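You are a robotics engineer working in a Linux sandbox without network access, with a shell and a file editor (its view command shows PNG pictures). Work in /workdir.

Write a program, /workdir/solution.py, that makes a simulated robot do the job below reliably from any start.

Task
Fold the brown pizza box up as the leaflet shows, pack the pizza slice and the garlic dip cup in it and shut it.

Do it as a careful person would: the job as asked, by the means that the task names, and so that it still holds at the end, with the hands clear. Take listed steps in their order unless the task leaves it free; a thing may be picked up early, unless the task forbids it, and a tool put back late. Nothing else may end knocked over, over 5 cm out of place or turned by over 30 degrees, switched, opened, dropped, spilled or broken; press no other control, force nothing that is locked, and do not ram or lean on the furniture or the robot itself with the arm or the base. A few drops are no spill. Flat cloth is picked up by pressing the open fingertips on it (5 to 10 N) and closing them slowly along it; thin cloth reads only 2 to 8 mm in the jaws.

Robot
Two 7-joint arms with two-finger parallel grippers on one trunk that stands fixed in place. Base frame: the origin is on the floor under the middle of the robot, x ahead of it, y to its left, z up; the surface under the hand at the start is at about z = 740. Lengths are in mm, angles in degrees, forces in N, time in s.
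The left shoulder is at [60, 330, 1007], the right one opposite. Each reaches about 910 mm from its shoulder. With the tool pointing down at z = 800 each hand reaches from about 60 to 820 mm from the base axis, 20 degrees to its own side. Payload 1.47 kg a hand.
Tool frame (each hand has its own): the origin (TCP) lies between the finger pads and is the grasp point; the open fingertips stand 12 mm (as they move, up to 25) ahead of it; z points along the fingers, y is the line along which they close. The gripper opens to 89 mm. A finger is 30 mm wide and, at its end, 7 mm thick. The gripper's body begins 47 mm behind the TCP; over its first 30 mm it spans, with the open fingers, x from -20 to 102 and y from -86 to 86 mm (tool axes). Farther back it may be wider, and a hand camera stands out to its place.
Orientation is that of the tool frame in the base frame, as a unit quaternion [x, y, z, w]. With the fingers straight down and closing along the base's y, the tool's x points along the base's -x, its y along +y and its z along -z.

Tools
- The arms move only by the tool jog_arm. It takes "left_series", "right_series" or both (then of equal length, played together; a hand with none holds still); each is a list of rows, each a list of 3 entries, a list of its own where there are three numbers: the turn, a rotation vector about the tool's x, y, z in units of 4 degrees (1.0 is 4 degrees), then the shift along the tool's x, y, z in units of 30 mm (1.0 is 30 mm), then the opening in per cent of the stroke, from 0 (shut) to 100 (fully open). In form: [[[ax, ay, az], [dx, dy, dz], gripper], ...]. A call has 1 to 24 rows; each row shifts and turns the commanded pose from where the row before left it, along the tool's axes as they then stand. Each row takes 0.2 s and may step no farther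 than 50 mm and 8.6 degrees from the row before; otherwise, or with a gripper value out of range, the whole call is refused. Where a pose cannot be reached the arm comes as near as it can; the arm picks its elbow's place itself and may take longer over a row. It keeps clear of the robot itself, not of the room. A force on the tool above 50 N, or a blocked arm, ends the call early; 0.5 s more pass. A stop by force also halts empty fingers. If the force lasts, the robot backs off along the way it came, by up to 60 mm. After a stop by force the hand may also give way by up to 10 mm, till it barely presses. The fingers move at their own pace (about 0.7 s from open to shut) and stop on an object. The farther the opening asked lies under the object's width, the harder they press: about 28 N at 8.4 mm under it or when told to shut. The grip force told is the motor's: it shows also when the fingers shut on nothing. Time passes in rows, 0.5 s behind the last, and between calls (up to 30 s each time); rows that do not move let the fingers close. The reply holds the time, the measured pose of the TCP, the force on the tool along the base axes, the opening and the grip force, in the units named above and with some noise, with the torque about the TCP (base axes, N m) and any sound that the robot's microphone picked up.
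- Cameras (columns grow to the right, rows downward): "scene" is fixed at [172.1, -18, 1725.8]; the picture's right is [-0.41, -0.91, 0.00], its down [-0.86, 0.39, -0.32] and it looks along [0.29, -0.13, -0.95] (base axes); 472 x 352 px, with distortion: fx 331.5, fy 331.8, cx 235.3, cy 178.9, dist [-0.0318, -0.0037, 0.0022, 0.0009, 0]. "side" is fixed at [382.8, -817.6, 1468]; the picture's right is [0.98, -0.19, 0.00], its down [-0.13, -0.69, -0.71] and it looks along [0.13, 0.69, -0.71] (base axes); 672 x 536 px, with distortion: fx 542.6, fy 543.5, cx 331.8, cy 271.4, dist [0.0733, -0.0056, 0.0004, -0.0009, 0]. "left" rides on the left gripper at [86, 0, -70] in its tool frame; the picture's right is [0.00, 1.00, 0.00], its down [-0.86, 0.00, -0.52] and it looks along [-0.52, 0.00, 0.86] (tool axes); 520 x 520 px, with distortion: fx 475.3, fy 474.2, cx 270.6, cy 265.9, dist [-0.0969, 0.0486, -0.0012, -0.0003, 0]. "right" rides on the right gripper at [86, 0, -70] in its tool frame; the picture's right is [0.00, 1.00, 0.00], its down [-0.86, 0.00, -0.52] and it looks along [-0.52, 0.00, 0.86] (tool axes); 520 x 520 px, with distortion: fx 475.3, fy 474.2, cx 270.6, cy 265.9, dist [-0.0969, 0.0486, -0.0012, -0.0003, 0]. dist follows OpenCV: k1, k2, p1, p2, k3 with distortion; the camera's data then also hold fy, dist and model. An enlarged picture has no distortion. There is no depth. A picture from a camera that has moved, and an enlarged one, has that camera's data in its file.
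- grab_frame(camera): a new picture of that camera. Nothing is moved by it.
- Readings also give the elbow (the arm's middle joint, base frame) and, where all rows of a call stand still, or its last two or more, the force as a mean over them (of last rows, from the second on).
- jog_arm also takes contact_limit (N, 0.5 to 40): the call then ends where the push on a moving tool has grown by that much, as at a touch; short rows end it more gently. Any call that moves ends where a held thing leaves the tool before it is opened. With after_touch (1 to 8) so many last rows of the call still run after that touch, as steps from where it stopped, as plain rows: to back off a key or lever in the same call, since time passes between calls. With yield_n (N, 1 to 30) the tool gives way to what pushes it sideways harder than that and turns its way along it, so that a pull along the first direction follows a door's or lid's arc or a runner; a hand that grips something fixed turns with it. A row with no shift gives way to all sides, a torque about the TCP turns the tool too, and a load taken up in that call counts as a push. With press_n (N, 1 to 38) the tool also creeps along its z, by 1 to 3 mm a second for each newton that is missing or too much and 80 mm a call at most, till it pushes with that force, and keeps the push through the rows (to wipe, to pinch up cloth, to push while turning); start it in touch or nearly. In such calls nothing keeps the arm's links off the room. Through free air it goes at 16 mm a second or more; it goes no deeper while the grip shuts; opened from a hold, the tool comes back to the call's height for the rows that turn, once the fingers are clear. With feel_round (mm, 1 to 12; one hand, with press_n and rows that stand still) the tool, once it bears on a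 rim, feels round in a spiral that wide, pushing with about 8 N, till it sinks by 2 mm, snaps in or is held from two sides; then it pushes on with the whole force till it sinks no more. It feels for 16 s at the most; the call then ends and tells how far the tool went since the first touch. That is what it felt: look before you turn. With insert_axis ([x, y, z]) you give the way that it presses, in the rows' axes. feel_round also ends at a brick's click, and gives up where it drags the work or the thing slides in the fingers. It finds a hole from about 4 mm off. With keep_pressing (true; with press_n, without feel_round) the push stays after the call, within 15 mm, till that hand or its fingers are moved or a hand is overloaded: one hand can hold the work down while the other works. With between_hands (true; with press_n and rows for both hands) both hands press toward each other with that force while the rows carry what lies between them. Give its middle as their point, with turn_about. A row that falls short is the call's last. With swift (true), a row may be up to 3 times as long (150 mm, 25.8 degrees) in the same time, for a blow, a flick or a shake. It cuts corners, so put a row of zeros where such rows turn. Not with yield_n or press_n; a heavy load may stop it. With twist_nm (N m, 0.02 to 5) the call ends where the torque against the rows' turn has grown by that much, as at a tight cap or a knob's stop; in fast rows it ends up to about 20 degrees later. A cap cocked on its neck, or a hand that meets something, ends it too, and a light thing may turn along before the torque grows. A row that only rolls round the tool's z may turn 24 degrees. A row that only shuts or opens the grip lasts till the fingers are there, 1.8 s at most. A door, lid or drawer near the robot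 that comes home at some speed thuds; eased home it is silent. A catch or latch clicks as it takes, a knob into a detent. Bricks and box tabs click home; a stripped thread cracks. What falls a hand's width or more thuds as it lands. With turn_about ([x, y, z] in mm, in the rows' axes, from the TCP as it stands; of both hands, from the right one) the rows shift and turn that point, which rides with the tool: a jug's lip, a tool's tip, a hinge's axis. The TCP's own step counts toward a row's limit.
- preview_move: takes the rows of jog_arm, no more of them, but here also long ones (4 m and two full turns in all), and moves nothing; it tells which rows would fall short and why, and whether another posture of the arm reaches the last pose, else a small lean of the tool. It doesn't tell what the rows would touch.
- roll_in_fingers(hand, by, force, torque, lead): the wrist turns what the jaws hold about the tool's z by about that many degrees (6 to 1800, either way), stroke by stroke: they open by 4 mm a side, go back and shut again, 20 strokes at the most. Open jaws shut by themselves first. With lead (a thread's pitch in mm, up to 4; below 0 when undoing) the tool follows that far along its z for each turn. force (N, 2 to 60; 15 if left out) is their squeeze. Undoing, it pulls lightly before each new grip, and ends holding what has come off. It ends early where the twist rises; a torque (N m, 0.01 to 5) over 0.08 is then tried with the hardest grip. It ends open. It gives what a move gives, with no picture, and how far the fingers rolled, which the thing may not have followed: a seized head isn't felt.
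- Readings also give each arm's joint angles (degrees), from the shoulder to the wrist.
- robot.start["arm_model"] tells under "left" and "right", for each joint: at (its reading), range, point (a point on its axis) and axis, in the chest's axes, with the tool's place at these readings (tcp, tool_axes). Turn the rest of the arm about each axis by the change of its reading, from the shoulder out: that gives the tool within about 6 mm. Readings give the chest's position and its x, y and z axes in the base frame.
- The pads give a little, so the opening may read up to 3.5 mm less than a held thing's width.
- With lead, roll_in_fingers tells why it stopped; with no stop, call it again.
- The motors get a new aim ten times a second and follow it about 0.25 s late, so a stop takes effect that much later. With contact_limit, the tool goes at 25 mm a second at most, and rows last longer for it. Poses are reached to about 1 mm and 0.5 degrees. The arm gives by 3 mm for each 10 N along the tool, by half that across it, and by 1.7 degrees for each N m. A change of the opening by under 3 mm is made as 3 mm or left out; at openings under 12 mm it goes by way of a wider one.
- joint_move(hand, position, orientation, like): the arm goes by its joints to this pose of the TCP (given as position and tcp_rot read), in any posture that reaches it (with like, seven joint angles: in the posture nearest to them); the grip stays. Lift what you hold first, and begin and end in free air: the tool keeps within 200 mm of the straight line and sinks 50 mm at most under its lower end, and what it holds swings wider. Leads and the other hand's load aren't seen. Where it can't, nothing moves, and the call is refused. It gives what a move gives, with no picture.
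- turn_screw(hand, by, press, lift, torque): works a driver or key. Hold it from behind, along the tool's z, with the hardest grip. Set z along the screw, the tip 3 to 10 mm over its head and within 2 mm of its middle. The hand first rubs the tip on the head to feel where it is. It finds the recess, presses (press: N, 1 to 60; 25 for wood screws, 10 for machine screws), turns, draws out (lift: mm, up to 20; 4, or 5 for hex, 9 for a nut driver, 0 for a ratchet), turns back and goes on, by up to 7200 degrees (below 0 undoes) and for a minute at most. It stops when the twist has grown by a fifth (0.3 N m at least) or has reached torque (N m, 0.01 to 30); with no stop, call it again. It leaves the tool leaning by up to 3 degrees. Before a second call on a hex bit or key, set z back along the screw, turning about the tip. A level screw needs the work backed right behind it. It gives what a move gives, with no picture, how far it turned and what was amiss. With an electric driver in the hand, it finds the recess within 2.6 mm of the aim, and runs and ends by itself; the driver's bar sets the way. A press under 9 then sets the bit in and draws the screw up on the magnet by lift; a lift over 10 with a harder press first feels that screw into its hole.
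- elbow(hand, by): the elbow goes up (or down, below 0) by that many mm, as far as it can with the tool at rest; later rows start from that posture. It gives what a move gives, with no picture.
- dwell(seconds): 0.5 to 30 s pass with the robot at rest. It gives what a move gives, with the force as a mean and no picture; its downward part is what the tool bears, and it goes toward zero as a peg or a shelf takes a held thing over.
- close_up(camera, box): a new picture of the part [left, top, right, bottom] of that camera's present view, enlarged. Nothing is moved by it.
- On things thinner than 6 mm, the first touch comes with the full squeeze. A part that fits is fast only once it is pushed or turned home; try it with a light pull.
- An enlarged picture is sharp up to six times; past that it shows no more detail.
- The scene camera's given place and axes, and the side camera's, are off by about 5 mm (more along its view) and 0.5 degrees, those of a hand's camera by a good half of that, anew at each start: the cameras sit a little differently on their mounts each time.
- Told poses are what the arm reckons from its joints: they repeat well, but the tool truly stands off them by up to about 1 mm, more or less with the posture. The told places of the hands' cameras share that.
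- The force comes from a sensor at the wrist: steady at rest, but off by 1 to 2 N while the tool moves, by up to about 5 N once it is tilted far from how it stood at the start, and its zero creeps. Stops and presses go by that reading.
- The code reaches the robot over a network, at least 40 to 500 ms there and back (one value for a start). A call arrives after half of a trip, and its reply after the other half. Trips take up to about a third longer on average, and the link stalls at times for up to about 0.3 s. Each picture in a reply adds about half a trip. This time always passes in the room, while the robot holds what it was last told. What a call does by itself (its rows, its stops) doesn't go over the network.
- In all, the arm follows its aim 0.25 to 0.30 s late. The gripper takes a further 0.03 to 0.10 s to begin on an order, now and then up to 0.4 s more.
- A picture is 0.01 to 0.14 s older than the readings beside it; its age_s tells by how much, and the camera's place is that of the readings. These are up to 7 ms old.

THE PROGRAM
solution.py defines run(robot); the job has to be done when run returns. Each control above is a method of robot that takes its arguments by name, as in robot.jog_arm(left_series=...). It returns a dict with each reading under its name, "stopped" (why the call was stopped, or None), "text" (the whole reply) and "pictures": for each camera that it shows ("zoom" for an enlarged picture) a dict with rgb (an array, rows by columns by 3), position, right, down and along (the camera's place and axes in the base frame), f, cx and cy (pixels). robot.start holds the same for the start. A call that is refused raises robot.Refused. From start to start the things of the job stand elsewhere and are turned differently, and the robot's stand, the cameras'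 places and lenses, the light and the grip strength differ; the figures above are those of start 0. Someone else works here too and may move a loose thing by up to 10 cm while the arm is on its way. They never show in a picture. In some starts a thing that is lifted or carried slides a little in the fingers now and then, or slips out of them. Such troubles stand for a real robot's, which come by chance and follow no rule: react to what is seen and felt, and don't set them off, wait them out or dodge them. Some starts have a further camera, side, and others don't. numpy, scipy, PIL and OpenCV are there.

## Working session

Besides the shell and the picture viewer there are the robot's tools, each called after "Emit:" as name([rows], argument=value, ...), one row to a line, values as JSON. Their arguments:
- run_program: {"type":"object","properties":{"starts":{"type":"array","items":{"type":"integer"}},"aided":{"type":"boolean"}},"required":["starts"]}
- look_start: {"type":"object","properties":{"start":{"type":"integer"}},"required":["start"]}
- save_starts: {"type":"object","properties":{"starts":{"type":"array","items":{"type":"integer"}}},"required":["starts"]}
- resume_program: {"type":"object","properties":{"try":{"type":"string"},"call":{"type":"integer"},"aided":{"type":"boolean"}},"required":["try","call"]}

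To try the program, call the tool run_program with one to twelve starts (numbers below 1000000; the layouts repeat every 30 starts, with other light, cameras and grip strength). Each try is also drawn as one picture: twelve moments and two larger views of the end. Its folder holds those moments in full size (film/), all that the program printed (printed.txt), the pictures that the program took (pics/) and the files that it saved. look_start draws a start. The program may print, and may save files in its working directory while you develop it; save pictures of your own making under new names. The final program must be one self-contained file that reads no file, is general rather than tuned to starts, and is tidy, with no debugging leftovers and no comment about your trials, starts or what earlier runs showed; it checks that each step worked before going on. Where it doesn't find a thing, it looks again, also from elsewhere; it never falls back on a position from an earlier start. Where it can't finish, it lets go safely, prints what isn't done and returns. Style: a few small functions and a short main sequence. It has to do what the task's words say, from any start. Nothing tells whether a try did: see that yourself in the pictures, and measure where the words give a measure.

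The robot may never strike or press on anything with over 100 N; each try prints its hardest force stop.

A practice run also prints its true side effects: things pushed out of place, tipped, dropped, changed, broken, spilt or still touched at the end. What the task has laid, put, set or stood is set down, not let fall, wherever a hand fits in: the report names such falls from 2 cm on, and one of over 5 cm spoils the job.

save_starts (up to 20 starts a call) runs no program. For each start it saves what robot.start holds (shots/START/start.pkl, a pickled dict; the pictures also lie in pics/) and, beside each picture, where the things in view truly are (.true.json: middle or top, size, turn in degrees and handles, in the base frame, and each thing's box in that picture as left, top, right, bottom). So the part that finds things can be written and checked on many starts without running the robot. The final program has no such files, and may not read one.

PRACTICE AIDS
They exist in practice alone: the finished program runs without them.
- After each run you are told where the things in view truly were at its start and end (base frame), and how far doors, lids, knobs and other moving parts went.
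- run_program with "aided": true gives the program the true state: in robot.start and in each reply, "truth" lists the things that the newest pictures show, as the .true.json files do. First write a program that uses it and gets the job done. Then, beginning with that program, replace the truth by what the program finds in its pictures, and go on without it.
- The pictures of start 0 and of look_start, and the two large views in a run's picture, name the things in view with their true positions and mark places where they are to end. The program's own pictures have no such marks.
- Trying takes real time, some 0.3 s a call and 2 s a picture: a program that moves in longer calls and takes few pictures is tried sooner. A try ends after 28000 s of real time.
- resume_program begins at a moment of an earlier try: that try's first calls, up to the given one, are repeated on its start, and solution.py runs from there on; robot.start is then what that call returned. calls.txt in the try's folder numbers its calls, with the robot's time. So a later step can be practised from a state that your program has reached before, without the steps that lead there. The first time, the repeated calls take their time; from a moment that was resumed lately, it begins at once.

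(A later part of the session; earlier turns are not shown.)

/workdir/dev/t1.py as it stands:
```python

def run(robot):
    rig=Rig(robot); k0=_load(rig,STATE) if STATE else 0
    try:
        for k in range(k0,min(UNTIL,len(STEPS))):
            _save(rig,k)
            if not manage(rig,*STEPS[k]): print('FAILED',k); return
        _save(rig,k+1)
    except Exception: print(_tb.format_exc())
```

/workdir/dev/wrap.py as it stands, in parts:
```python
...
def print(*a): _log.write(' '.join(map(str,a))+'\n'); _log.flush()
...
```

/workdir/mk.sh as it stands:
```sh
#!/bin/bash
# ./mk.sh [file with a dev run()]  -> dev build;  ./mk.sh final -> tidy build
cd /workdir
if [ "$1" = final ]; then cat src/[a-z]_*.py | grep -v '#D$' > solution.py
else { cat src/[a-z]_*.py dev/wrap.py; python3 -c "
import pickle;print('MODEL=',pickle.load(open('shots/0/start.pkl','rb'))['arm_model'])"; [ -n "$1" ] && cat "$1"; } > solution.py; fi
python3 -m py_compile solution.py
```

Emit:
run_program(starts=[152,160,165,166,168,171])

```text
start 152: the program ran to its end; ended at 777 s after 419 calls; force stops 0; side effects: none; picture: runs/090_start152/film.png
truly, at the start (base frame, mm): brown pizza box middle [523.0, -254.0, 741.0], turned 180.0 degrees; pizza slice middle [547.0, 105.0, 750.0], turned -133.0 degrees; brown pizza box inside top [523.0, -256.0, 743.0], turned 180.0 degrees; garlic dip cup middle [598.0, -4.0, 752.0], turned -122.0 degrees; brown pizza box inner wall middle [524.0, -84.0, 741.0], turned to 0.0 degrees (shut 90.0, open 0.0); brown pizza box wall top middle [523.0, -111.0, 741.0], turned to -0.0 degrees (shut 90.0, open 0.0); brown pizza box right front ear middle [413.0, -136.0, 741.0], turned to -0.0 degrees (shut 90.0, open 0.0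); brown pizza box front wall middle [523.0, -138.0, 741.0], turned to -0.0 degrees (shut 90.0, open 0.0); brown pizza box right side middle [412.0, -254.0, 741.0], turned to 0.0 degrees (shut 90.0, open 0.0); brown pizza box right back ear middle [412.0, -369.0, 741.0], turned to 0.0 degrees (shut 90.0, open 0.0); brown pizza box left front ear middle [634.0, -137.0, 741.0], turned to -0.0 degrees (shut 90.0, open 0.0); brown pizza box back wall middle [523.0, -370.0, 741.0], turned to -0.0 degrees (shut 90.0, open 0.0); brown pizza box right lid wing middle [421.0, -483.0, 741.0], turned to 0.0 degrees (shut 90.0, open 0.0); brown pizza box left side middle [634.0, -254.0, 741.0], turned to 0.0 degrees (shut 90.0, open 0.0); brown pizza box lid middle [522.0, -480.0, 741.0], turned to 0.0 degrees (shut 90.0, open 0.0); brown pizza box left back ear middle [633.0, -370.0, 741.0], turned to 0.0 degrees (shut 90.0, open 0.0)
truly, at the end (base frame, mm): brown pizza box middle [451.0, -110.0, 741.0], turned -179.0 degrees; pizza slice middle [421.0, -122.0, 753.0], turned -179.0 degrees; brown pizza box inside top [451.0, -112.0, 743.0], turned -179.0 degrees; garlic dip cup middle [488.0, -115.0, 755.0], turned -122.0 degrees; brown pizza box wall top middle [449.0, -21.0, 790.0], turned to 82.0 degrees (shut 90.0, open 0.0); brown pizza box front wall middle [449.0, -18.0, 766.0], turned to 89.5 degrees (shut 90.0, open 0.0); brown pizza box inner wall middle [449.0, -25.0, 767.0], turned to 97.1 degrees (shut 90.0, open 0.0); brown pizza box lid flap middle [449.0, -30.0, 763.0], turned to 85.1 degrees (shut 90.0, open 0.0); brown pizza box right front ear middle [392.0, -23.0, 765.0], turned to 89.6 degrees (shut 90.0, open 0.0); brown pizza box left front ear middle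 [506.0, -20.0, 765.0], turned to 89.6 degrees (shut 90.0, open 0.0); brown pizza box lid middle [451.0, -117.0, 786.0], turned to 94.6 degrees (shut 90.0, open 0.0); brown pizza box right side middle [365.0, -112.0, 766.0], turned to 90.7 degrees (shut 90.0, open 0.0); brown pizza box right lid wing middle [371.0, -116.0, 767.0], turned to 94.7 degrees (shut 90.0, open 0.0); brown pizza box left lid wing middle [532.0, -113.0, 767.0], turned to 94.6 degrees (shut 90.0, open 0.0); brown pizza box left side middle [537.0, -108.0, 766.0], turned to 90.3 degrees (shut 90.0, open 0.0); brown pizza box back wall middle [453.0, -202.0, 766.0], turned to 87.5 degrees (shut 90.0, open 0.0)
truly, parts that move: brown pizza box inner wall turns from 90 (shut) to 0 (open) degrees: 0 at the start, -2.8 to 109.2 on the way, 97.1 at the end; brown pizza box wall top turns from 90 (shut) to 0 (open) degrees: -0 at the start, -0 to 97.1 on the way, 82 at the end; brown pizza box right front ear turns from 90 (shut) to 0 (open) degrees: -0 at the start, -68.1 to 148.4 on the way, 89.6 at the end; brown pizza box front wall turns from 90 (shut) to 0 (open) degrees: -0 at the start, -0.1 to 90.6 on the way, 89.5 at the end; brown pizza box right side turns from 90 (shut) to 0 (open) degrees: 0 at the start, 0 to 157.6 on the way, 90.7 at the end; brown pizza box right back ear turns from 90 (shut) to 0 (open) degrees: 0 at the start, -68 to 149.7 on the way, 89.5 at the end; brown pizza box left front ear turns from 90 (shut) to 0 (open) degrees: -0 at the start, -29.4 to 144.9 on the way, 89.6 at the end; brown pizza box back wall turns from 90 (shut) to 0 (open) degrees: -0 at the start, -1.6 to 90.5 on the way, 87.5 at the end
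The box is folded, packed and shut.

start 160: the program ran to its end; ended at 1032 s after 446 calls; force stops 0; side effects: none; picture: runs/090_start160/film.png
truly, at the start (base frame, mm): brown pizza box middle [619.0, -76.0, 741.0], turned -172.0 degrees; pizza slice middle [577.0, 204.0, 750.0], turned 7.0 degrees; brown pizza box inside top [619.0, -77.0, 743.0], turned -172.0 degrees; garlic dip cup middle [476.0, 120.0, 752.0], turned -98.0 degrees; brown pizza box inner wall middle [595.0, 93.0, 741.0], turned to 0.0 degrees (shut 90.0, open 0.0); brown pizza box wall top middle [599.0, 66.0, 741.0], turned to -0.0 degrees (shut 90.0, open 0.0); brown pizza box right side middle [510.0, -92.0, 741.0], turned to 0.0 degrees (shut 90.0, open 0.0); brown pizza box right front ear middle [493.0, 25.0, 741.0], turned to -0.0 degrees (shut 90.0, open 0.0); brown pizza box front wall middle [603.0, 39.0, 741.0], turned to -0.0 degrees (shut 90.0, open 0.0); brown pizza box right back ear middle [527.0, -205.0, 741.0], turned to 0.0 degrees (shut 90.0, open 0.0); brown pizza box back wall middle [636.0, -190.0, 741.0], turned to -0.0 degrees (shut 90.0, open 0.0); brown pizza box left front ear middle [712.0, 57.0, 741.0], turned to -0.0 degrees (shut 90.0, open 0.0); brown pizza box right lid wing middle [553.0, -317.0, 741.0], turned to 0.0 degrees (shut 90.0, open 0.0); brown pizza box lid middle [652.0, -299.0, 741.0], turned to 0.0 degrees (shut 90.0, open 0.0); brown pizza box left side middle [729.0, -60.0, 741.0], turned to 0.0 degrees (shut 90.0, open 0.0); brown pizza box left back ear middle [745.0, -174.0, 741.0], turned to 0.0 degrees (shut 90.0, open 0.0)
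truly, at the end (base frame, mm): brown pizza box middle [515.0, -121.0, 741.0], turned -180.0 degrees; pizza slice middle [484.0, -123.0, 753.0], turned 0.0 degrees; brown pizza box inside top [515.0, -123.0, 743.0], turned -180.0 degrees; garlic dip cup middle [551.0, -127.0, 755.0], turned -50.0 degrees; brown pizza box wall top middle [514.0, -33.0, 790.0], turned to 81.0 degrees (shut 90.0, open 0.0); brown pizza box front wall middle [514.0, -29.0, 766.0], turned to 89.5 degrees (shut 90.0, open 0.0); brown pizza box inner wall middle [514.0, -37.0, 767.0], turned to 98.1 degrees (shut 90.0, open 0.0); brown pizza box lid flap middle [514.0, -41.0, 763.0], turned to 85.1 degrees (shut 90.0, open 0.0); brown pizza box left front ear middle [572.0, -32.0, 766.0], turned to 89.6 degrees (shut 90.0, open 0.0); brown pizza box right front ear middle [457.0, -33.0, 765.0], turned to 89.6 degrees (shut 90.0, open 0.0); brown pizza box lid middle [515.0, -128.0, 786.0], turned to 94.6 degrees (shut 90.0, open 0.0); brown pizza box left lid wing middle [595.0, -125.0, 767.0], turned to 95.1 degrees (shut 90.0, open 0.0); brown pizza box left side middle [601.0, -121.0, 766.0], turned to 89.6 degrees (shut 90.0, open 0.0); brown pizza box right side middle [428.0, -122.0, 766.0], turned to 90.6 degrees (shut 90.0, open 0.0); brown pizza box right lid wing middle [434.0, -126.0, 767.0], turned to 94.0 degrees (shut 90.0, open 0.0); brown pizza box back wall middle [515.0, -214.0, 766.0], turned to 87.5 degrees (shut 90.0, open 0.0)
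truly, parts that move: brown pizza box inner wall turns from 90 (shut) to 0 (open) degrees: 0 at the start, -0.3 to 109.4 on the way, 98.1 at the end; brown pizza box wall top turns from 90 (shut) to 0 (open) degrees: -0 at the start, -0.1 to 97.8 on the way, 81 at the end; brown pizza box right side turns from 90 (shut) to 0 (open) degrees: 0 at the start, 0 to 155.2 on the way, 90.6 at the end; brown pizza box right front ear turns from 90 (shut) to 0 (open) degrees: -0 at the start, -60.4 to 146 on the way, 89.6 at the end; brown pizza box front wall turns from 90 (shut) to 0 (open) degrees: -0 at the start, -0.1 to 90.6 on the way, 89.5 at the end; brown pizza box right back ear turns from 90 (shut) to 0 (open) degrees: 0 at the start, -60.3 to 151.4 on the way, 89.5 at the end; brown pizza box back wall turns from 90 (shut) to 0 (open) degrees: -0 at the start, -0.2 to 90.5 on the way, 87.5 at the end; brown pizza box left front ear turns from 90 (shut) to 0 (open) degrees: -0 at the start, -27.9 to 146.4 on the way, 89.6 at the end
The box is folded, packed and shut.

start 165: the program ran to its end; ended at 768 s after 425 calls; force stops 0; side effects: none; picture: runs/090_start165/film.png
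truly, at the start (base frame, mm): brown pizza box middle [414.0, -158.0, 741.0], turned -177.0 degrees; pizza slice middle [549.0, 188.0, 750.0], turned 13.0 degrees; brown pizza box inside top [415.0, -160.0, 743.0], turned -177.0 degrees; garlic dip cup middle [412.0, 173.0, 752.0], turned -103.0 degrees; brown pizza box left side middle [525.0, -152.0, 741.0], turned to 0.0 degrees (shut 90.0, open 0.0); brown pizza box back wall middle [421.0, -273.0, 741.0], turned to -0.0 degrees (shut 90.0, open 0.0); brown pizza box front wall middle [408.0, -42.0, 741.0], turned to -0.0 degrees (shut 90.0, open 0.0); brown pizza box right side middle [304.0, -164.0, 741.0], turned to 0.0 degrees (shut 90.0, open 0.0); brown pizza box inner wall middle [405.0, 12.0, 741.0], turned to 0.0 degrees (shut 90.0, open 0.0); brown pizza box left back ear middle [531.0, -267.0, 741.0], turned to 0.0 degrees (shut 90.0, open 0.0); brown pizza box wall top middle [406.0, -15.0, 741.0], turned to -0.0 degrees (shut 90.0, open 0.0); brown pizza box left front ear middle [518.0, -34.0, 741.0], turned to -0.0 degrees (shut 90.0, open 0.0); brown pizza box right back ear middle [311.0, -279.0, 741.0], turned to 0.0 degrees (shut 90.0, open 0.0); pizza box leaflet middle [711.0, -216.0, 873.0], turned -77.0 degrees; brown pizza box right front ear middle [298.0, -47.0, 741.0], turned to -0.0 degrees (shut 90.0, open 0.0); brown pizza box lid middle [427.0, -384.0, 741.0], turned to 0.0 degrees (shut 90.0, open 0.0)
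truly, at the end (base frame, mm): brown pizza box middle [421.0, -125.0, 741.0], turned -178.0 degrees; pizza slice middle [390.0, -128.0, 753.0], turned 2.0 degrees; brown pizza box inside top [421.0, -126.0, 743.0], turned -178.0 degrees; garlic dip cup middle [456.0, -131.0, 755.0], turned -58.0 degrees; brown pizza box wall top middle [419.0, -36.0, 790.0], turned to 82.0 degrees (shut 90.0, open 0.0); brown pizza box front wall middle [419.0, -33.0, 766.0], turned to 89.5 degrees (shut 90.0, open 0.0); brown pizza box inner wall middle [419.0, -40.0, 767.0], turned to 97.0 degrees (shut 90.0, open 0.0); brown pizza box lid flap middle [419.0, -45.0, 763.0], turned to 85.1 degrees (shut 90.0, open 0.0); brown pizza box left front ear middle [476.0, -35.0, 766.0], turned to 89.6 degrees (shut 90.0, open 0.0); brown pizza box right front ear middle [362.0, -38.0, 765.0], turned to 89.6 degrees (shut 90.0, open 0.0); brown pizza box lid middle [422.0, -132.0, 786.0], turned to 94.6 degrees (shut 90.0, open 0.0); brown pizza box left lid wing middle [502.0, -127.0, 767.0], turned to 94.1 degrees (shut 90.0, open 0.0); brown pizza box left side middle [508.0, -122.0, 766.0], turned to 89.8 degrees (shut 90.0, open 0.0); brown pizza box right lid wing middle [341.0, -132.0, 767.0], turned to 95.0 degrees (shut 90.0, open 0.0); brown pizza box right side middle [335.0, -128.0, 766.0], turned to 90.3 degrees (shut 90.0, open 0.0); brown pizza box back wall middle [424.0, -217.0, 766.0], turned to 87.5 degrees (shut 90.0, open 0.0)
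truly, parts that move: brown pizza box left side turns from 90 (shut) to 0 (open) degrees: 0 at the start, 0 to 149 on the way, 89.8 at the end; brown pizza box back wall turns from 90 (shut) to 0 (open) degrees: -0 at the start, -0.1 to 90.5 on the way, 87.5 at the end; brown pizza box front wall turns from 90 (shut) to 0 (open) degrees: -0 at the start, -0.2 to 90.6 on the way, 89.5 at the end; brown pizza box right side turns from 90 (shut) to 0 (open) degrees: 0 at the start, 0 to 156.6 on the way, 90.3 at the end; brown pizza box inner wall turns from 90 (shut) to 0 (open) degrees: 0 at the start, -3.7 to 109.8 on the way, 97 at the end; brown pizza box left back ear turns from 90 (shut) to 0 (open) degrees: 0 at the start, -37.1 to 150.3 on the way, 89.4 at the end; brown pizza box wall top turns from 90 (shut) to 0 (open) degrees: -0 at the start, -0.2 to 97.9 on the way, 82 at the end; brown pizza box left front ear turns from 90 (shut) to 0 (open) degrees: -0 at the start, -37.1 to 144.9 on the way, 89.6 at the end
The box is folded, packed and shut.

start 166: the program ran to its end; ended at 907 s after 448 calls; force stops 0; side effects: none; picture: runs/090_start166/film.png
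truly, at the start (base frame, mm): brown pizza box middle [379.0, -267.0, 741.0], turned -159.0 degrees; pizza slice middle [502.0, 76.0, 750.0], turned 127.0 degrees; brown pizza box inside top [380.0, -268.0, 743.0], turned -159.0 degrees; garlic dip cup middle [334.0, 21.0, 752.0], turned 114.0 degrees; brown pizza box back wall middle [422.0, -374.0, 741.0], turned to -0.0 degrees (shut 90.0, open 0.0); brown pizza box lid middle [462.0, -477.0, 741.0], turned to 0.0 degrees (shut 90.0, open 0.0); brown pizza box left back ear middle [524.0, -333.0, 741.0], turned to 0.0 degrees (shut 90.0, open 0.0); brown pizza box left lid wing middle [557.0, -443.0, 741.0], turned to 0.0 degrees (shut 90.0, open 0.0); brown pizza box right back ear middle [319.0, -414.0, 741.0], turned to 0.0 degrees (shut 90.0, open 0.0); brown pizza box right lid wing middle [370.0, -517.0, 741.0], turned to 0.0 degrees (shut 90.0, open 0.0); brown pizza box inner wall middle [317.0, -108.0, 741.0], turned to 0.0 degrees (shut 90.0, open 0.0); pizza box leaflet middle [733.0, -348.0, 873.0], turned -92.0 degrees; brown pizza box left front ear middle [439.0, -117.0, 741.0], turned to -0.0 degrees (shut 90.0, open 0.0); brown pizza box lid flap middle [501.0, -576.0, 741.0], turned to 0.0 degrees (shut 90.0, open 0.0); brown pizza box left side middle [482.0, -226.0, 741.0], turned to 0.0 degrees (shut 90.0, open 0.0); brown pizza box wall top middle [327.0, -133.0, 741.0], turned to -0.0 degrees (shut 90.0, open 0.0)
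truly, at the end (base frame, mm): brown pizza box middle [449.0, -116.0, 741.0], turned 180.0 degrees; pizza slice middle [417.0, -127.0, 753.0], turned 180.0 degrees; brown pizza box inside top [449.0, -118.0, 743.0], turned 180.0 degrees; garlic dip cup middle [486.0, -121.0, 755.0], turned -156.0 degrees; brown pizza box wall top middle [449.0, -27.0, 790.0], turned to 82.7 degrees (shut 90.0, open 0.0); brown pizza box front wall middle [449.0, -24.0, 766.0], turned to 89.5 degrees (shut 90.0, open 0.0); brown pizza box inner wall middle [449.0, -31.0, 767.0], turned to 96.4 degrees (shut 90.0, open 0.0); brown pizza box lid flap middle [449.0, -36.0, 763.0], turned to 85.1 degrees (shut 90.0, open 0.0); brown pizza box left front ear middle [506.0, -28.0, 766.0], turned to 89.6 degrees (shut 90.0, open 0.0); brown pizza box right front ear middle [392.0, -27.0, 765.0], turned to 89.6 degrees (shut 90.0, open 0.0); brown pizza box lid middle [449.0, -123.0, 786.0], turned to 94.6 degrees (shut 90.0, open 0.0); brown pizza box left lid wing middle [529.0, -121.0, 767.0], turned to 94.5 degrees (shut 90.0, open 0.0); brown pizza box left side middle [535.0, -116.0, 766.0], turned to 89.8 degrees (shut 90.0, open 0.0); brown pizza box right lid wing middle [368.0, -120.0, 767.0], turned to 95.1 degrees (shut 90.0, open 0.0); brown pizza box right side middle [363.0, -116.0, 766.0], turned to 90.9 degrees (shut 90.0, open 0.0); brown pizza box back wall middle [449.0, -209.0, 766.0], turned to 87.5 degrees (shut 90.0, open 0.0)
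truly, parts that move: brown pizza box back wall turns from 90 (shut) to 0 (open) degrees: -0 at the start, -1.5 to 90.5 on the way, 87.5 at the end; brown pizza box lid turns from 90 (shut) to 0 (open) degrees: 0 at the start, -1.4 to 94.7 on the way, 94.6 at the end; brown pizza box left back ear turns from 90 (shut) to 0 (open) degrees: 0 at the start, -39.7 to 150.7 on the way, 89.4 at the end; brown pizza box left lid wing turns from 90 (shut) to 0 (open) degrees: 0 at the start, 0 to 160.6 on the way, 94.5 at the end; brown pizza box right back ear turns from 90 (shut) to 0 (open) degrees: 0 at the start, -68.2 to 150.1 on the way, 89.5 at the end; brown pizza box right lid wing turns from 90 (shut) to 0 (open) degrees: 0 at the start, 0 to 161.3 on the way, 95.1 at the end; brown pizza box inner wall turns from 90 (shut) to 0 (open) degrees: 0 at the start, 0 to 110.1 on the way, 96.4 at the end; brown pizza box left front ear turns from 90 (shut) to 0 (open) degrees: -0 at the start, -39.7 to 145.5 on the way, 89.6 at the end
The box is folded, packed and shut.

start 168: the program ran to its end; ended at 989 s after 490 calls; force stops 0; side effects: none; picture: runs/090_start168/film.png
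truly, at the start (base frame, mm): brown pizza box middle [516.0, -165.0, 741.0], turned 144.0 degrees; pizza slice middle [494.0, 156.0, 750.0], turned 133.0 degrees; brown pizza box inside top [515.0, -166.0, 743.0], turned 144.0 degrees; garlic dip cup middle [467.0, 281.0, 752.0], turned 90.0 degrees; brown pizza box right back ear middle [359.0, -194.0, 741.0], turned to 0.0 degrees (shut 90.0, open 0.0); brown pizza box right side middle [426.0, -100.0, 741.0], turned to 0.0 degrees (shut 90.0, open 0.0); brown pizza box back wall middle [448.0, -259.0, 741.0], turned to -0.0 degrees (shut 90.0, open 0.0); brown pizza box right front ear middle [495.0, -5.0, 741.0], turned to -0.0 degrees (shut 90.0, open 0.0); brown pizza box right lid wing middle [300.0, -292.0, 741.0], turned to 0.0 degrees (shut 90.0, open 0.0); brown pizza box lid middle [384.0, -348.0, 741.0], turned to 0.0 degrees (shut 90.0, open 0.0); brown pizza box left back ear middle [538.0, -323.0, 741.0], turned to 0.0 degrees (shut 90.0, open 0.0); brown pizza box left side middle [606.0, -229.0, 741.0], turned to 0.0 degrees (shut 90.0, open 0.0); brown pizza box front wall middle [584.0, -71.0, 741.0], turned to -0.0 degrees (shut 90.0, open 0.0); brown pizza box inner wall middle [616.0, -27.0, 741.0], turned to 0.0 degrees (shut 90.0, open 0.0); brown pizza box wall top middle [600.0, -49.0, 741.0], turned to -0.0 degrees (shut 90.0, open 0.0); brown pizza box left lid wing middle [464.0, -410.0, 741.0], turned to 0.0 degrees (shut 90.0, open 0.0)
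truly, at the end (base frame, mm): brown pizza box middle [467.0, -121.0, 741.0], turned 179.0 degrees; pizza slice middle [435.0, -133.0, 753.0], turned 179.0 degrees; brown pizza box inside top [467.0, -123.0, 743.0], turned 179.0 degrees; garlic dip cup middle [502.0, -129.0, 755.0], turned 116.0 degrees; brown pizza box wall top middle [468.0, -33.0, 790.0], turned to 81.2 degrees (shut 90.0, open 0.0); brown pizza box front wall middle [468.0, -30.0, 766.0], turned to 89.5 degrees (shut 90.0, open 0.0); brown pizza box inner wall middle [468.0, -37.0, 767.0], turned to 97.9 degrees (shut 90.0, open 0.0); brown pizza box lid flap middle [468.0, -41.0, 763.0], turned to 85.1 degrees (shut 90.0, open 0.0); brown pizza box left front ear middle [525.0, -33.0, 766.0], turned to 89.6 degrees (shut 90.0, open 0.0); brown pizza box right front ear middle [411.0, -32.0, 765.0], turned to 89.6 degrees (shut 90.0, open 0.0); brown pizza box lid middle [467.0, -128.0, 786.0], turned to 94.6 degrees (shut 90.0, open 0.0); brown pizza box right lid wing middle [387.0, -125.0, 767.0], turned to 95.7 degrees (shut 90.0, open 0.0); brown pizza box right side middle [381.0, -121.0, 766.0], turned to 90.7 degrees (shut 90.0, open 0.0); brown pizza box left side middle [554.0, -122.0, 766.0], turned to 89.7 degrees (shut 90.0, open 0.0); brown pizza box left lid wing middle [548.0, -127.0, 767.0], turned to 92.2 degrees (shut 90.0, open 0.0); brown pizza box back wall middle [466.0, -214.0, 766.0], turned to 87.5 degrees (shut 90.0, open 0.0)
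truly, parts that move: brown pizza box right back ear turns from 90 (shut) to 0 (open) degrees: 0 at the start, -68.3 to 151.2 on the way, 89.5 at the end; brown pizza box right side turns from 90 (shut) to 0 (open) degrees: 0 at the start, 0 to 157.7 on the way, 90.7 at the end; brown pizza box back wall turns from 90 (shut) to 0 (open) degrees: -0 at the start, -0.1 to 90.5 on the way, 87.5 at the end; brown pizza box right front ear turns from 90 (shut) to 0 (open) degrees: -0 at the start, -68.4 to 147.3 on the way, 89.6 at the end; brown pizza box right lid wing turns from 90 (shut) to 0 (open) degrees: 0 at the start, 0 to 162.8 on the way, 95.7 at the end; brown pizza box lid turns from 90 (shut) to 0 (open) degrees: 0 at the start, -1.4 to 94.7 on the way, 94.6 at the end; brown pizza box left back ear turns from 90 (shut) to 0 (open) degrees: 0 at the start, -39.4 to 151.3 on the way, 89.4 at the end; brown pizza box left side turns from 90 (shut) to 0 (open) degrees: 0 at the start, 0 to 149.6 on the way, 89.7 at the end
shut the lid: the lid jams
The box is folded, packed and shut.

start 171: the program ran to its end; ended at 875 s after 429 calls; force stops 0; side effects: none; picture: runs/090_start171/film.png
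truly, at the start (base frame, mm): brown pizza box middle [356.0, -142.0, 741.0], turned -165.0 degrees; pizza slice middle [467.0, 212.0, 750.0], turned 87.0 degrees; brown pizza box inside top [356.0, -144.0, 743.0], turned -165.0 degrees; garlic dip cup middle [337.0, 178.0, 752.0], turned 39.0 degrees; brown pizza box back wall middle [386.0, -254.0, 741.0], turned to -0.0 degrees (shut 90.0, open 0.0); brown pizza box left back ear middle [492.0, -224.0, 741.0], turned to 0.0 degrees (shut 90.0, open 0.0); brown pizza box left side middle [462.0, -113.0, 741.0], turned to 0.0 degrees (shut 90.0, open 0.0); brown pizza box inner wall middle [311.0, 22.0, 741.0], turned to 0.0 degrees (shut 90.0, open 0.0); brown pizza box wall top middle [318.0, -4.0, 741.0], turned to -0.0 degrees (shut 90.0, open 0.0); brown pizza box left front ear middle [432.0, 0.0, 741.0], turned to -0.0 degrees (shut 90.0, open 0.0); brown pizza box front wall middle [325.0, -30.0, 741.0], turned to -0.0 degrees (shut 90.0, open 0.0); brown pizza box right back ear middle [279.0, -282.0, 741.0], turned to 0.0 degrees (shut 90.0, open 0.0); brown pizza box lid middle [415.0, -360.0, 741.0], turned to 0.0 degrees (shut 90.0, open 0.0); brown pizza box left lid wing middle [513.0, -337.0, 741.0], turned to 0.0 degrees (shut 90.0, open 0.0); brown pizza box right side middle [249.0, -171.0, 741.0], turned to 0.0 degrees (shut 90.0, open 0.0); brown pizza box right lid wing middle [318.0, -390.0, 741.0], turned to 0.0 degrees (shut 90.0, open 0.0)
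truly, at the end (base frame, mm): brown pizza box middle [438.0, -126.0, 741.0], turned -176.0 degrees; pizza slice middle [408.0, -131.0, 753.0], turned 4.0 degrees; brown pizza box inside top [438.0, -128.0, 743.0], turned -176.0 degrees; garlic dip cup middle [474.0, -129.0, 755.0], turned 92.0 degrees; brown pizza box wall top middle [432.0, -38.0, 790.0], turned to 80.8 degrees (shut 90.0, open 0.0); brown pizza box front wall middle [432.0, -34.0, 766.0], turned to 89.5 degrees (shut 90.0, open 0.0); brown pizza box inner wall middle [433.0, -41.0, 767.0], turned to 98.2 degrees (shut 90.0, open 0.0); brown pizza box lid flap middle [433.0, -46.0, 763.0], turned to 85.1 degrees (shut 90.0, open 0.0); brown pizza box right front ear middle [375.0, -41.0, 765.0], turned to 89.6 degrees (shut 90.0, open 0.0); brown pizza box left front ear middle [489.0, -34.0, 765.0], turned to 89.6 degrees (shut 90.0, open 0.0); brown pizza box lid middle [438.0, -133.0, 786.0], turned to 94.6 degrees (shut 90.0, open 0.0); brown pizza box right side middle [352.0, -131.0, 766.0], turned to 90.6 degrees (shut 90.0, open 0.0); brown pizza box right lid wing middle [358.0, -135.0, 767.0], turned to 95.1 degrees (shut 90.0, open 0.0); brown pizza box left lid wing middle [519.0, -126.0, 767.0], turned to 94.0 degrees (shut 90.0, open 0.0); brown pizza box left side middle [524.0, -121.0, 766.0], turned to 90.1 degrees (shut 90.0, open 0.0); brown pizza box back wall middle [444.0, -218.0, 766.0], turned to 87.5 degrees (shut 90.0, open 0.0)
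truly, parts that move: brown pizza box back wall turns from 90 (shut) to 0 (open) degrees: -0 at the start, -0.1 to 90.5 on the way, 87.5 at the end; brown pizza box left back ear turns from 90 (shut) to 0 (open) degrees: 0 at the start, -45 to 152.2 on the way, 89.4 at the end; brown pizza box left side turns from 90 (shut) to 0 (open) degrees: 0 at the start, 0 to 151 on the way, 90.1 at the end; brown pizza box inner wall turns from 90 (shut) to 0 (open) degrees: 0 at the start, 0 to 109.9 on the way, 98.2 at the end; brown pizza box wall top turns from 90 (shut) to 0 (open) degrees: -0 at the start, -0 to 97.2 on the way, 80.8 at the end; brown pizza box left front ear turns from 90 (shut) to 0 (open) degrees: -0 at the start, -45.1 to 144 on the way, 89.6 at the end; brown pizza box front wall turns from 90 (shut) to 0 (open) degrees: -0 at the start, -0.1 to 90.5 on the way, 89.5 at the end; brown pizza box right back ear turns from 90 (shut) to 0 (open) degrees: 0 at the start, -66.7 to 152.5 on the way, 89.5 at the end
The box is folded, packed and shut.
```

```bash
cd /workdir; cp solution.py /tmp/solution_090.py; cp -r src /tmp/src_090; ls runs/090_start168 runs/090_start168/film; ls runs/090_start168/pics | tail -20; tail -90 runs/090_start168/calls.txt | cut -c1-170
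```

```text
runs/090_start168:
calls.txt
film
film.png
pics
printed.txt
solution.py

runs/090_start168/film:
00_0s.png
01_34s.png
02_74s.png
03_111s.png
04_161s.png
05_226s.png
06_350s.png
07_482s.png
08_634s.png
09_741s.png
10_869s.png
11_989s.png
474_left.json
474_left.png
496_left.json
496_left.png
497_right.json
497_right.png
504_left.json
504_left.png
505_right.json
505_right.png
512_left.json
512_left.png
513_right.json
513_right.png
516_left.json
516_left.png
544_left.json
544_left.png
546_right.json
546_right.png
401 807.1 s grab_frame
402 809.6 s jog_arm
403 812.1 s joint_move
404 814.6 s jog_arm
405 814.8 s grab_frame
406 817.9 s jog_arm
407 818.1 s grab_frame
408 820.3 s jog_arm
409 820.5 s grab_frame
410 825.1 s jog_arm
411 826.9 s jog_arm
412 828.1 s dwell
413 832.9 s jog_arm
414 834.9 s jog_arm
415 836.7 s jog_arm
416 838.7 s jog_arm
417 842.3 s jog_arm
418 842.6 s grab_frame
419 844.1 s jog_arm
420 844.4 s grab_frame
421 846.8 s jog_arm
422 848.1 s jog_arm
423 849.3 s jog_arm
424 852.7 s jog_arm
425 855.7 s jog_arm
426 861.0 s jog_arm
427 862.1 s jog_arm
428 863.7 s jog_arm
429 867.0 s jog_arm
430 869.0 s jog_arm
431 871.0 s jog_arm
432 874.2 s jog_arm
433 876.0 s jog_arm
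434 879.2 s jog_arm
435 881.0 s jog_arm
436 883.8 s joint_move
437 885.6 s jog_arm
438 887.5 s jog_arm
439 889.5 s joint_move
440 891.3 s jog_arm
441 891.5 s grab_frame
442 892.0 s grab_frame
443 894.7 s jog_arm
444 896.2 s joint_move
445 897.8 s jog_arm
446 898.8 s jog_arm
447 900.5 s joint_move
448 902.1 s jog_arm
449 902.4 s grab_frame
450 902.9 s grab_frame
451 906.1 s jog_arm
452 907.7 s joint_move
453 909.3 s jog_arm
454 910.3 s jog_arm
455 912.4 s joint_move
456 914.0 s jog_arm
457 914.2 s grab_frame
458 914.7 s grab_frame
459 919.2 s jog_arm
460 919.5 s grab_frame
461 923.1 s jog_arm
462 924.3 s jog_arm
463 925.5 s jog_arm
464 928.9 s jog_arm
465 931.1 s jog_arm
466 936.3 s jog_arm
467 937.4 s jog_arm
468 939.0 s jog_arm
469 942.2 s jog_arm
470 943.8 s jog_arm
471 945.2 s jog_arm
472 946.2 s jog_arm
473 947.2 s jog_arm
474 949.1 s jog_arm
475 950.7 s jog_arm
476 952.7 s jog_arm
477 954.1 s jog_arm
478 955.9 s jog_arm
479 956.9 s jog_arm
480 962.7 s dwell
481 964.3 s jog_arm
482 965.3 s jog_arm
483 966.5 s jog_arm
484 969.1 s jog_arm
485 979.8 s dwell
486 982.0 s jog_arm
487 982.3 s grab_frame
488 985.0 s jog_arm
489 985.2 s grab_frame
490 988.4 s jog_arm
```

View /workdir/runs/090_start168/film.png

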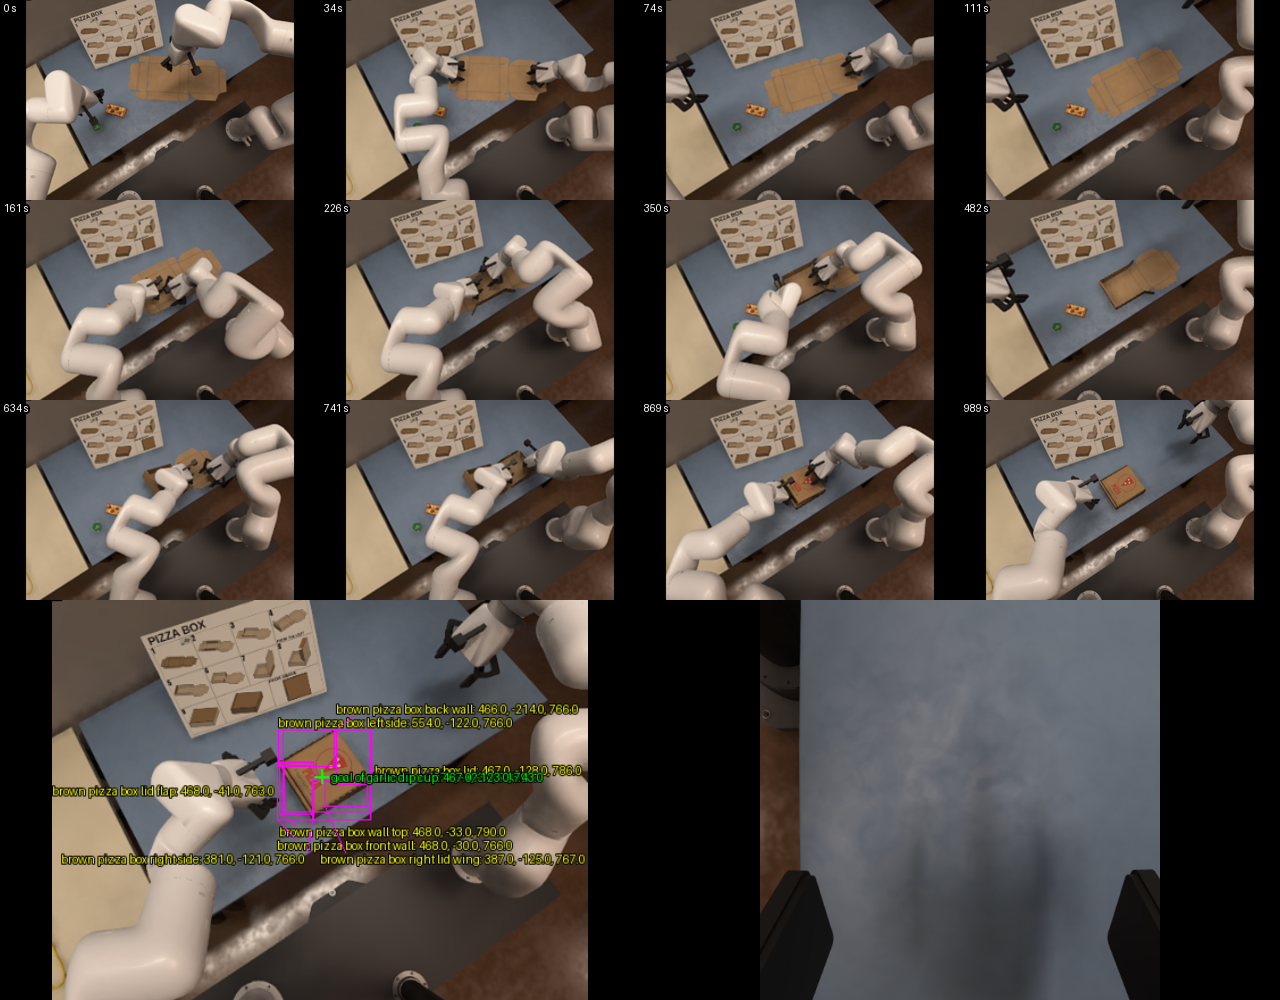

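```bash
cd /workdir; python3 - <<'P'
from PIL import Image
import glob
a=Image.open('runs/090_start168/film/10_869s.png'); print(a.size)
ims=[a.crop((int(a.width*.3),int(a.height*.2),int(a.width*.75),int(a.height*.7))).resize((640,520),Image.LANCZOS)]
for n in ('496_left','497_right','516_left'): ims.append(Image.open(f'runs/090_start168/pics/{n}.png').convert('RGB'))
W=Image.new('RGB',(1160,1040))
W.paste(ims[0],(0,0));W.paste(ims[1],(640,0));W.paste(ims[2],(0,520));W.paste(ims[3],(640,520)); W.save('pics/m.png')
P
./mk.sh dev/t1.py
```

```text
(640, 400)
```

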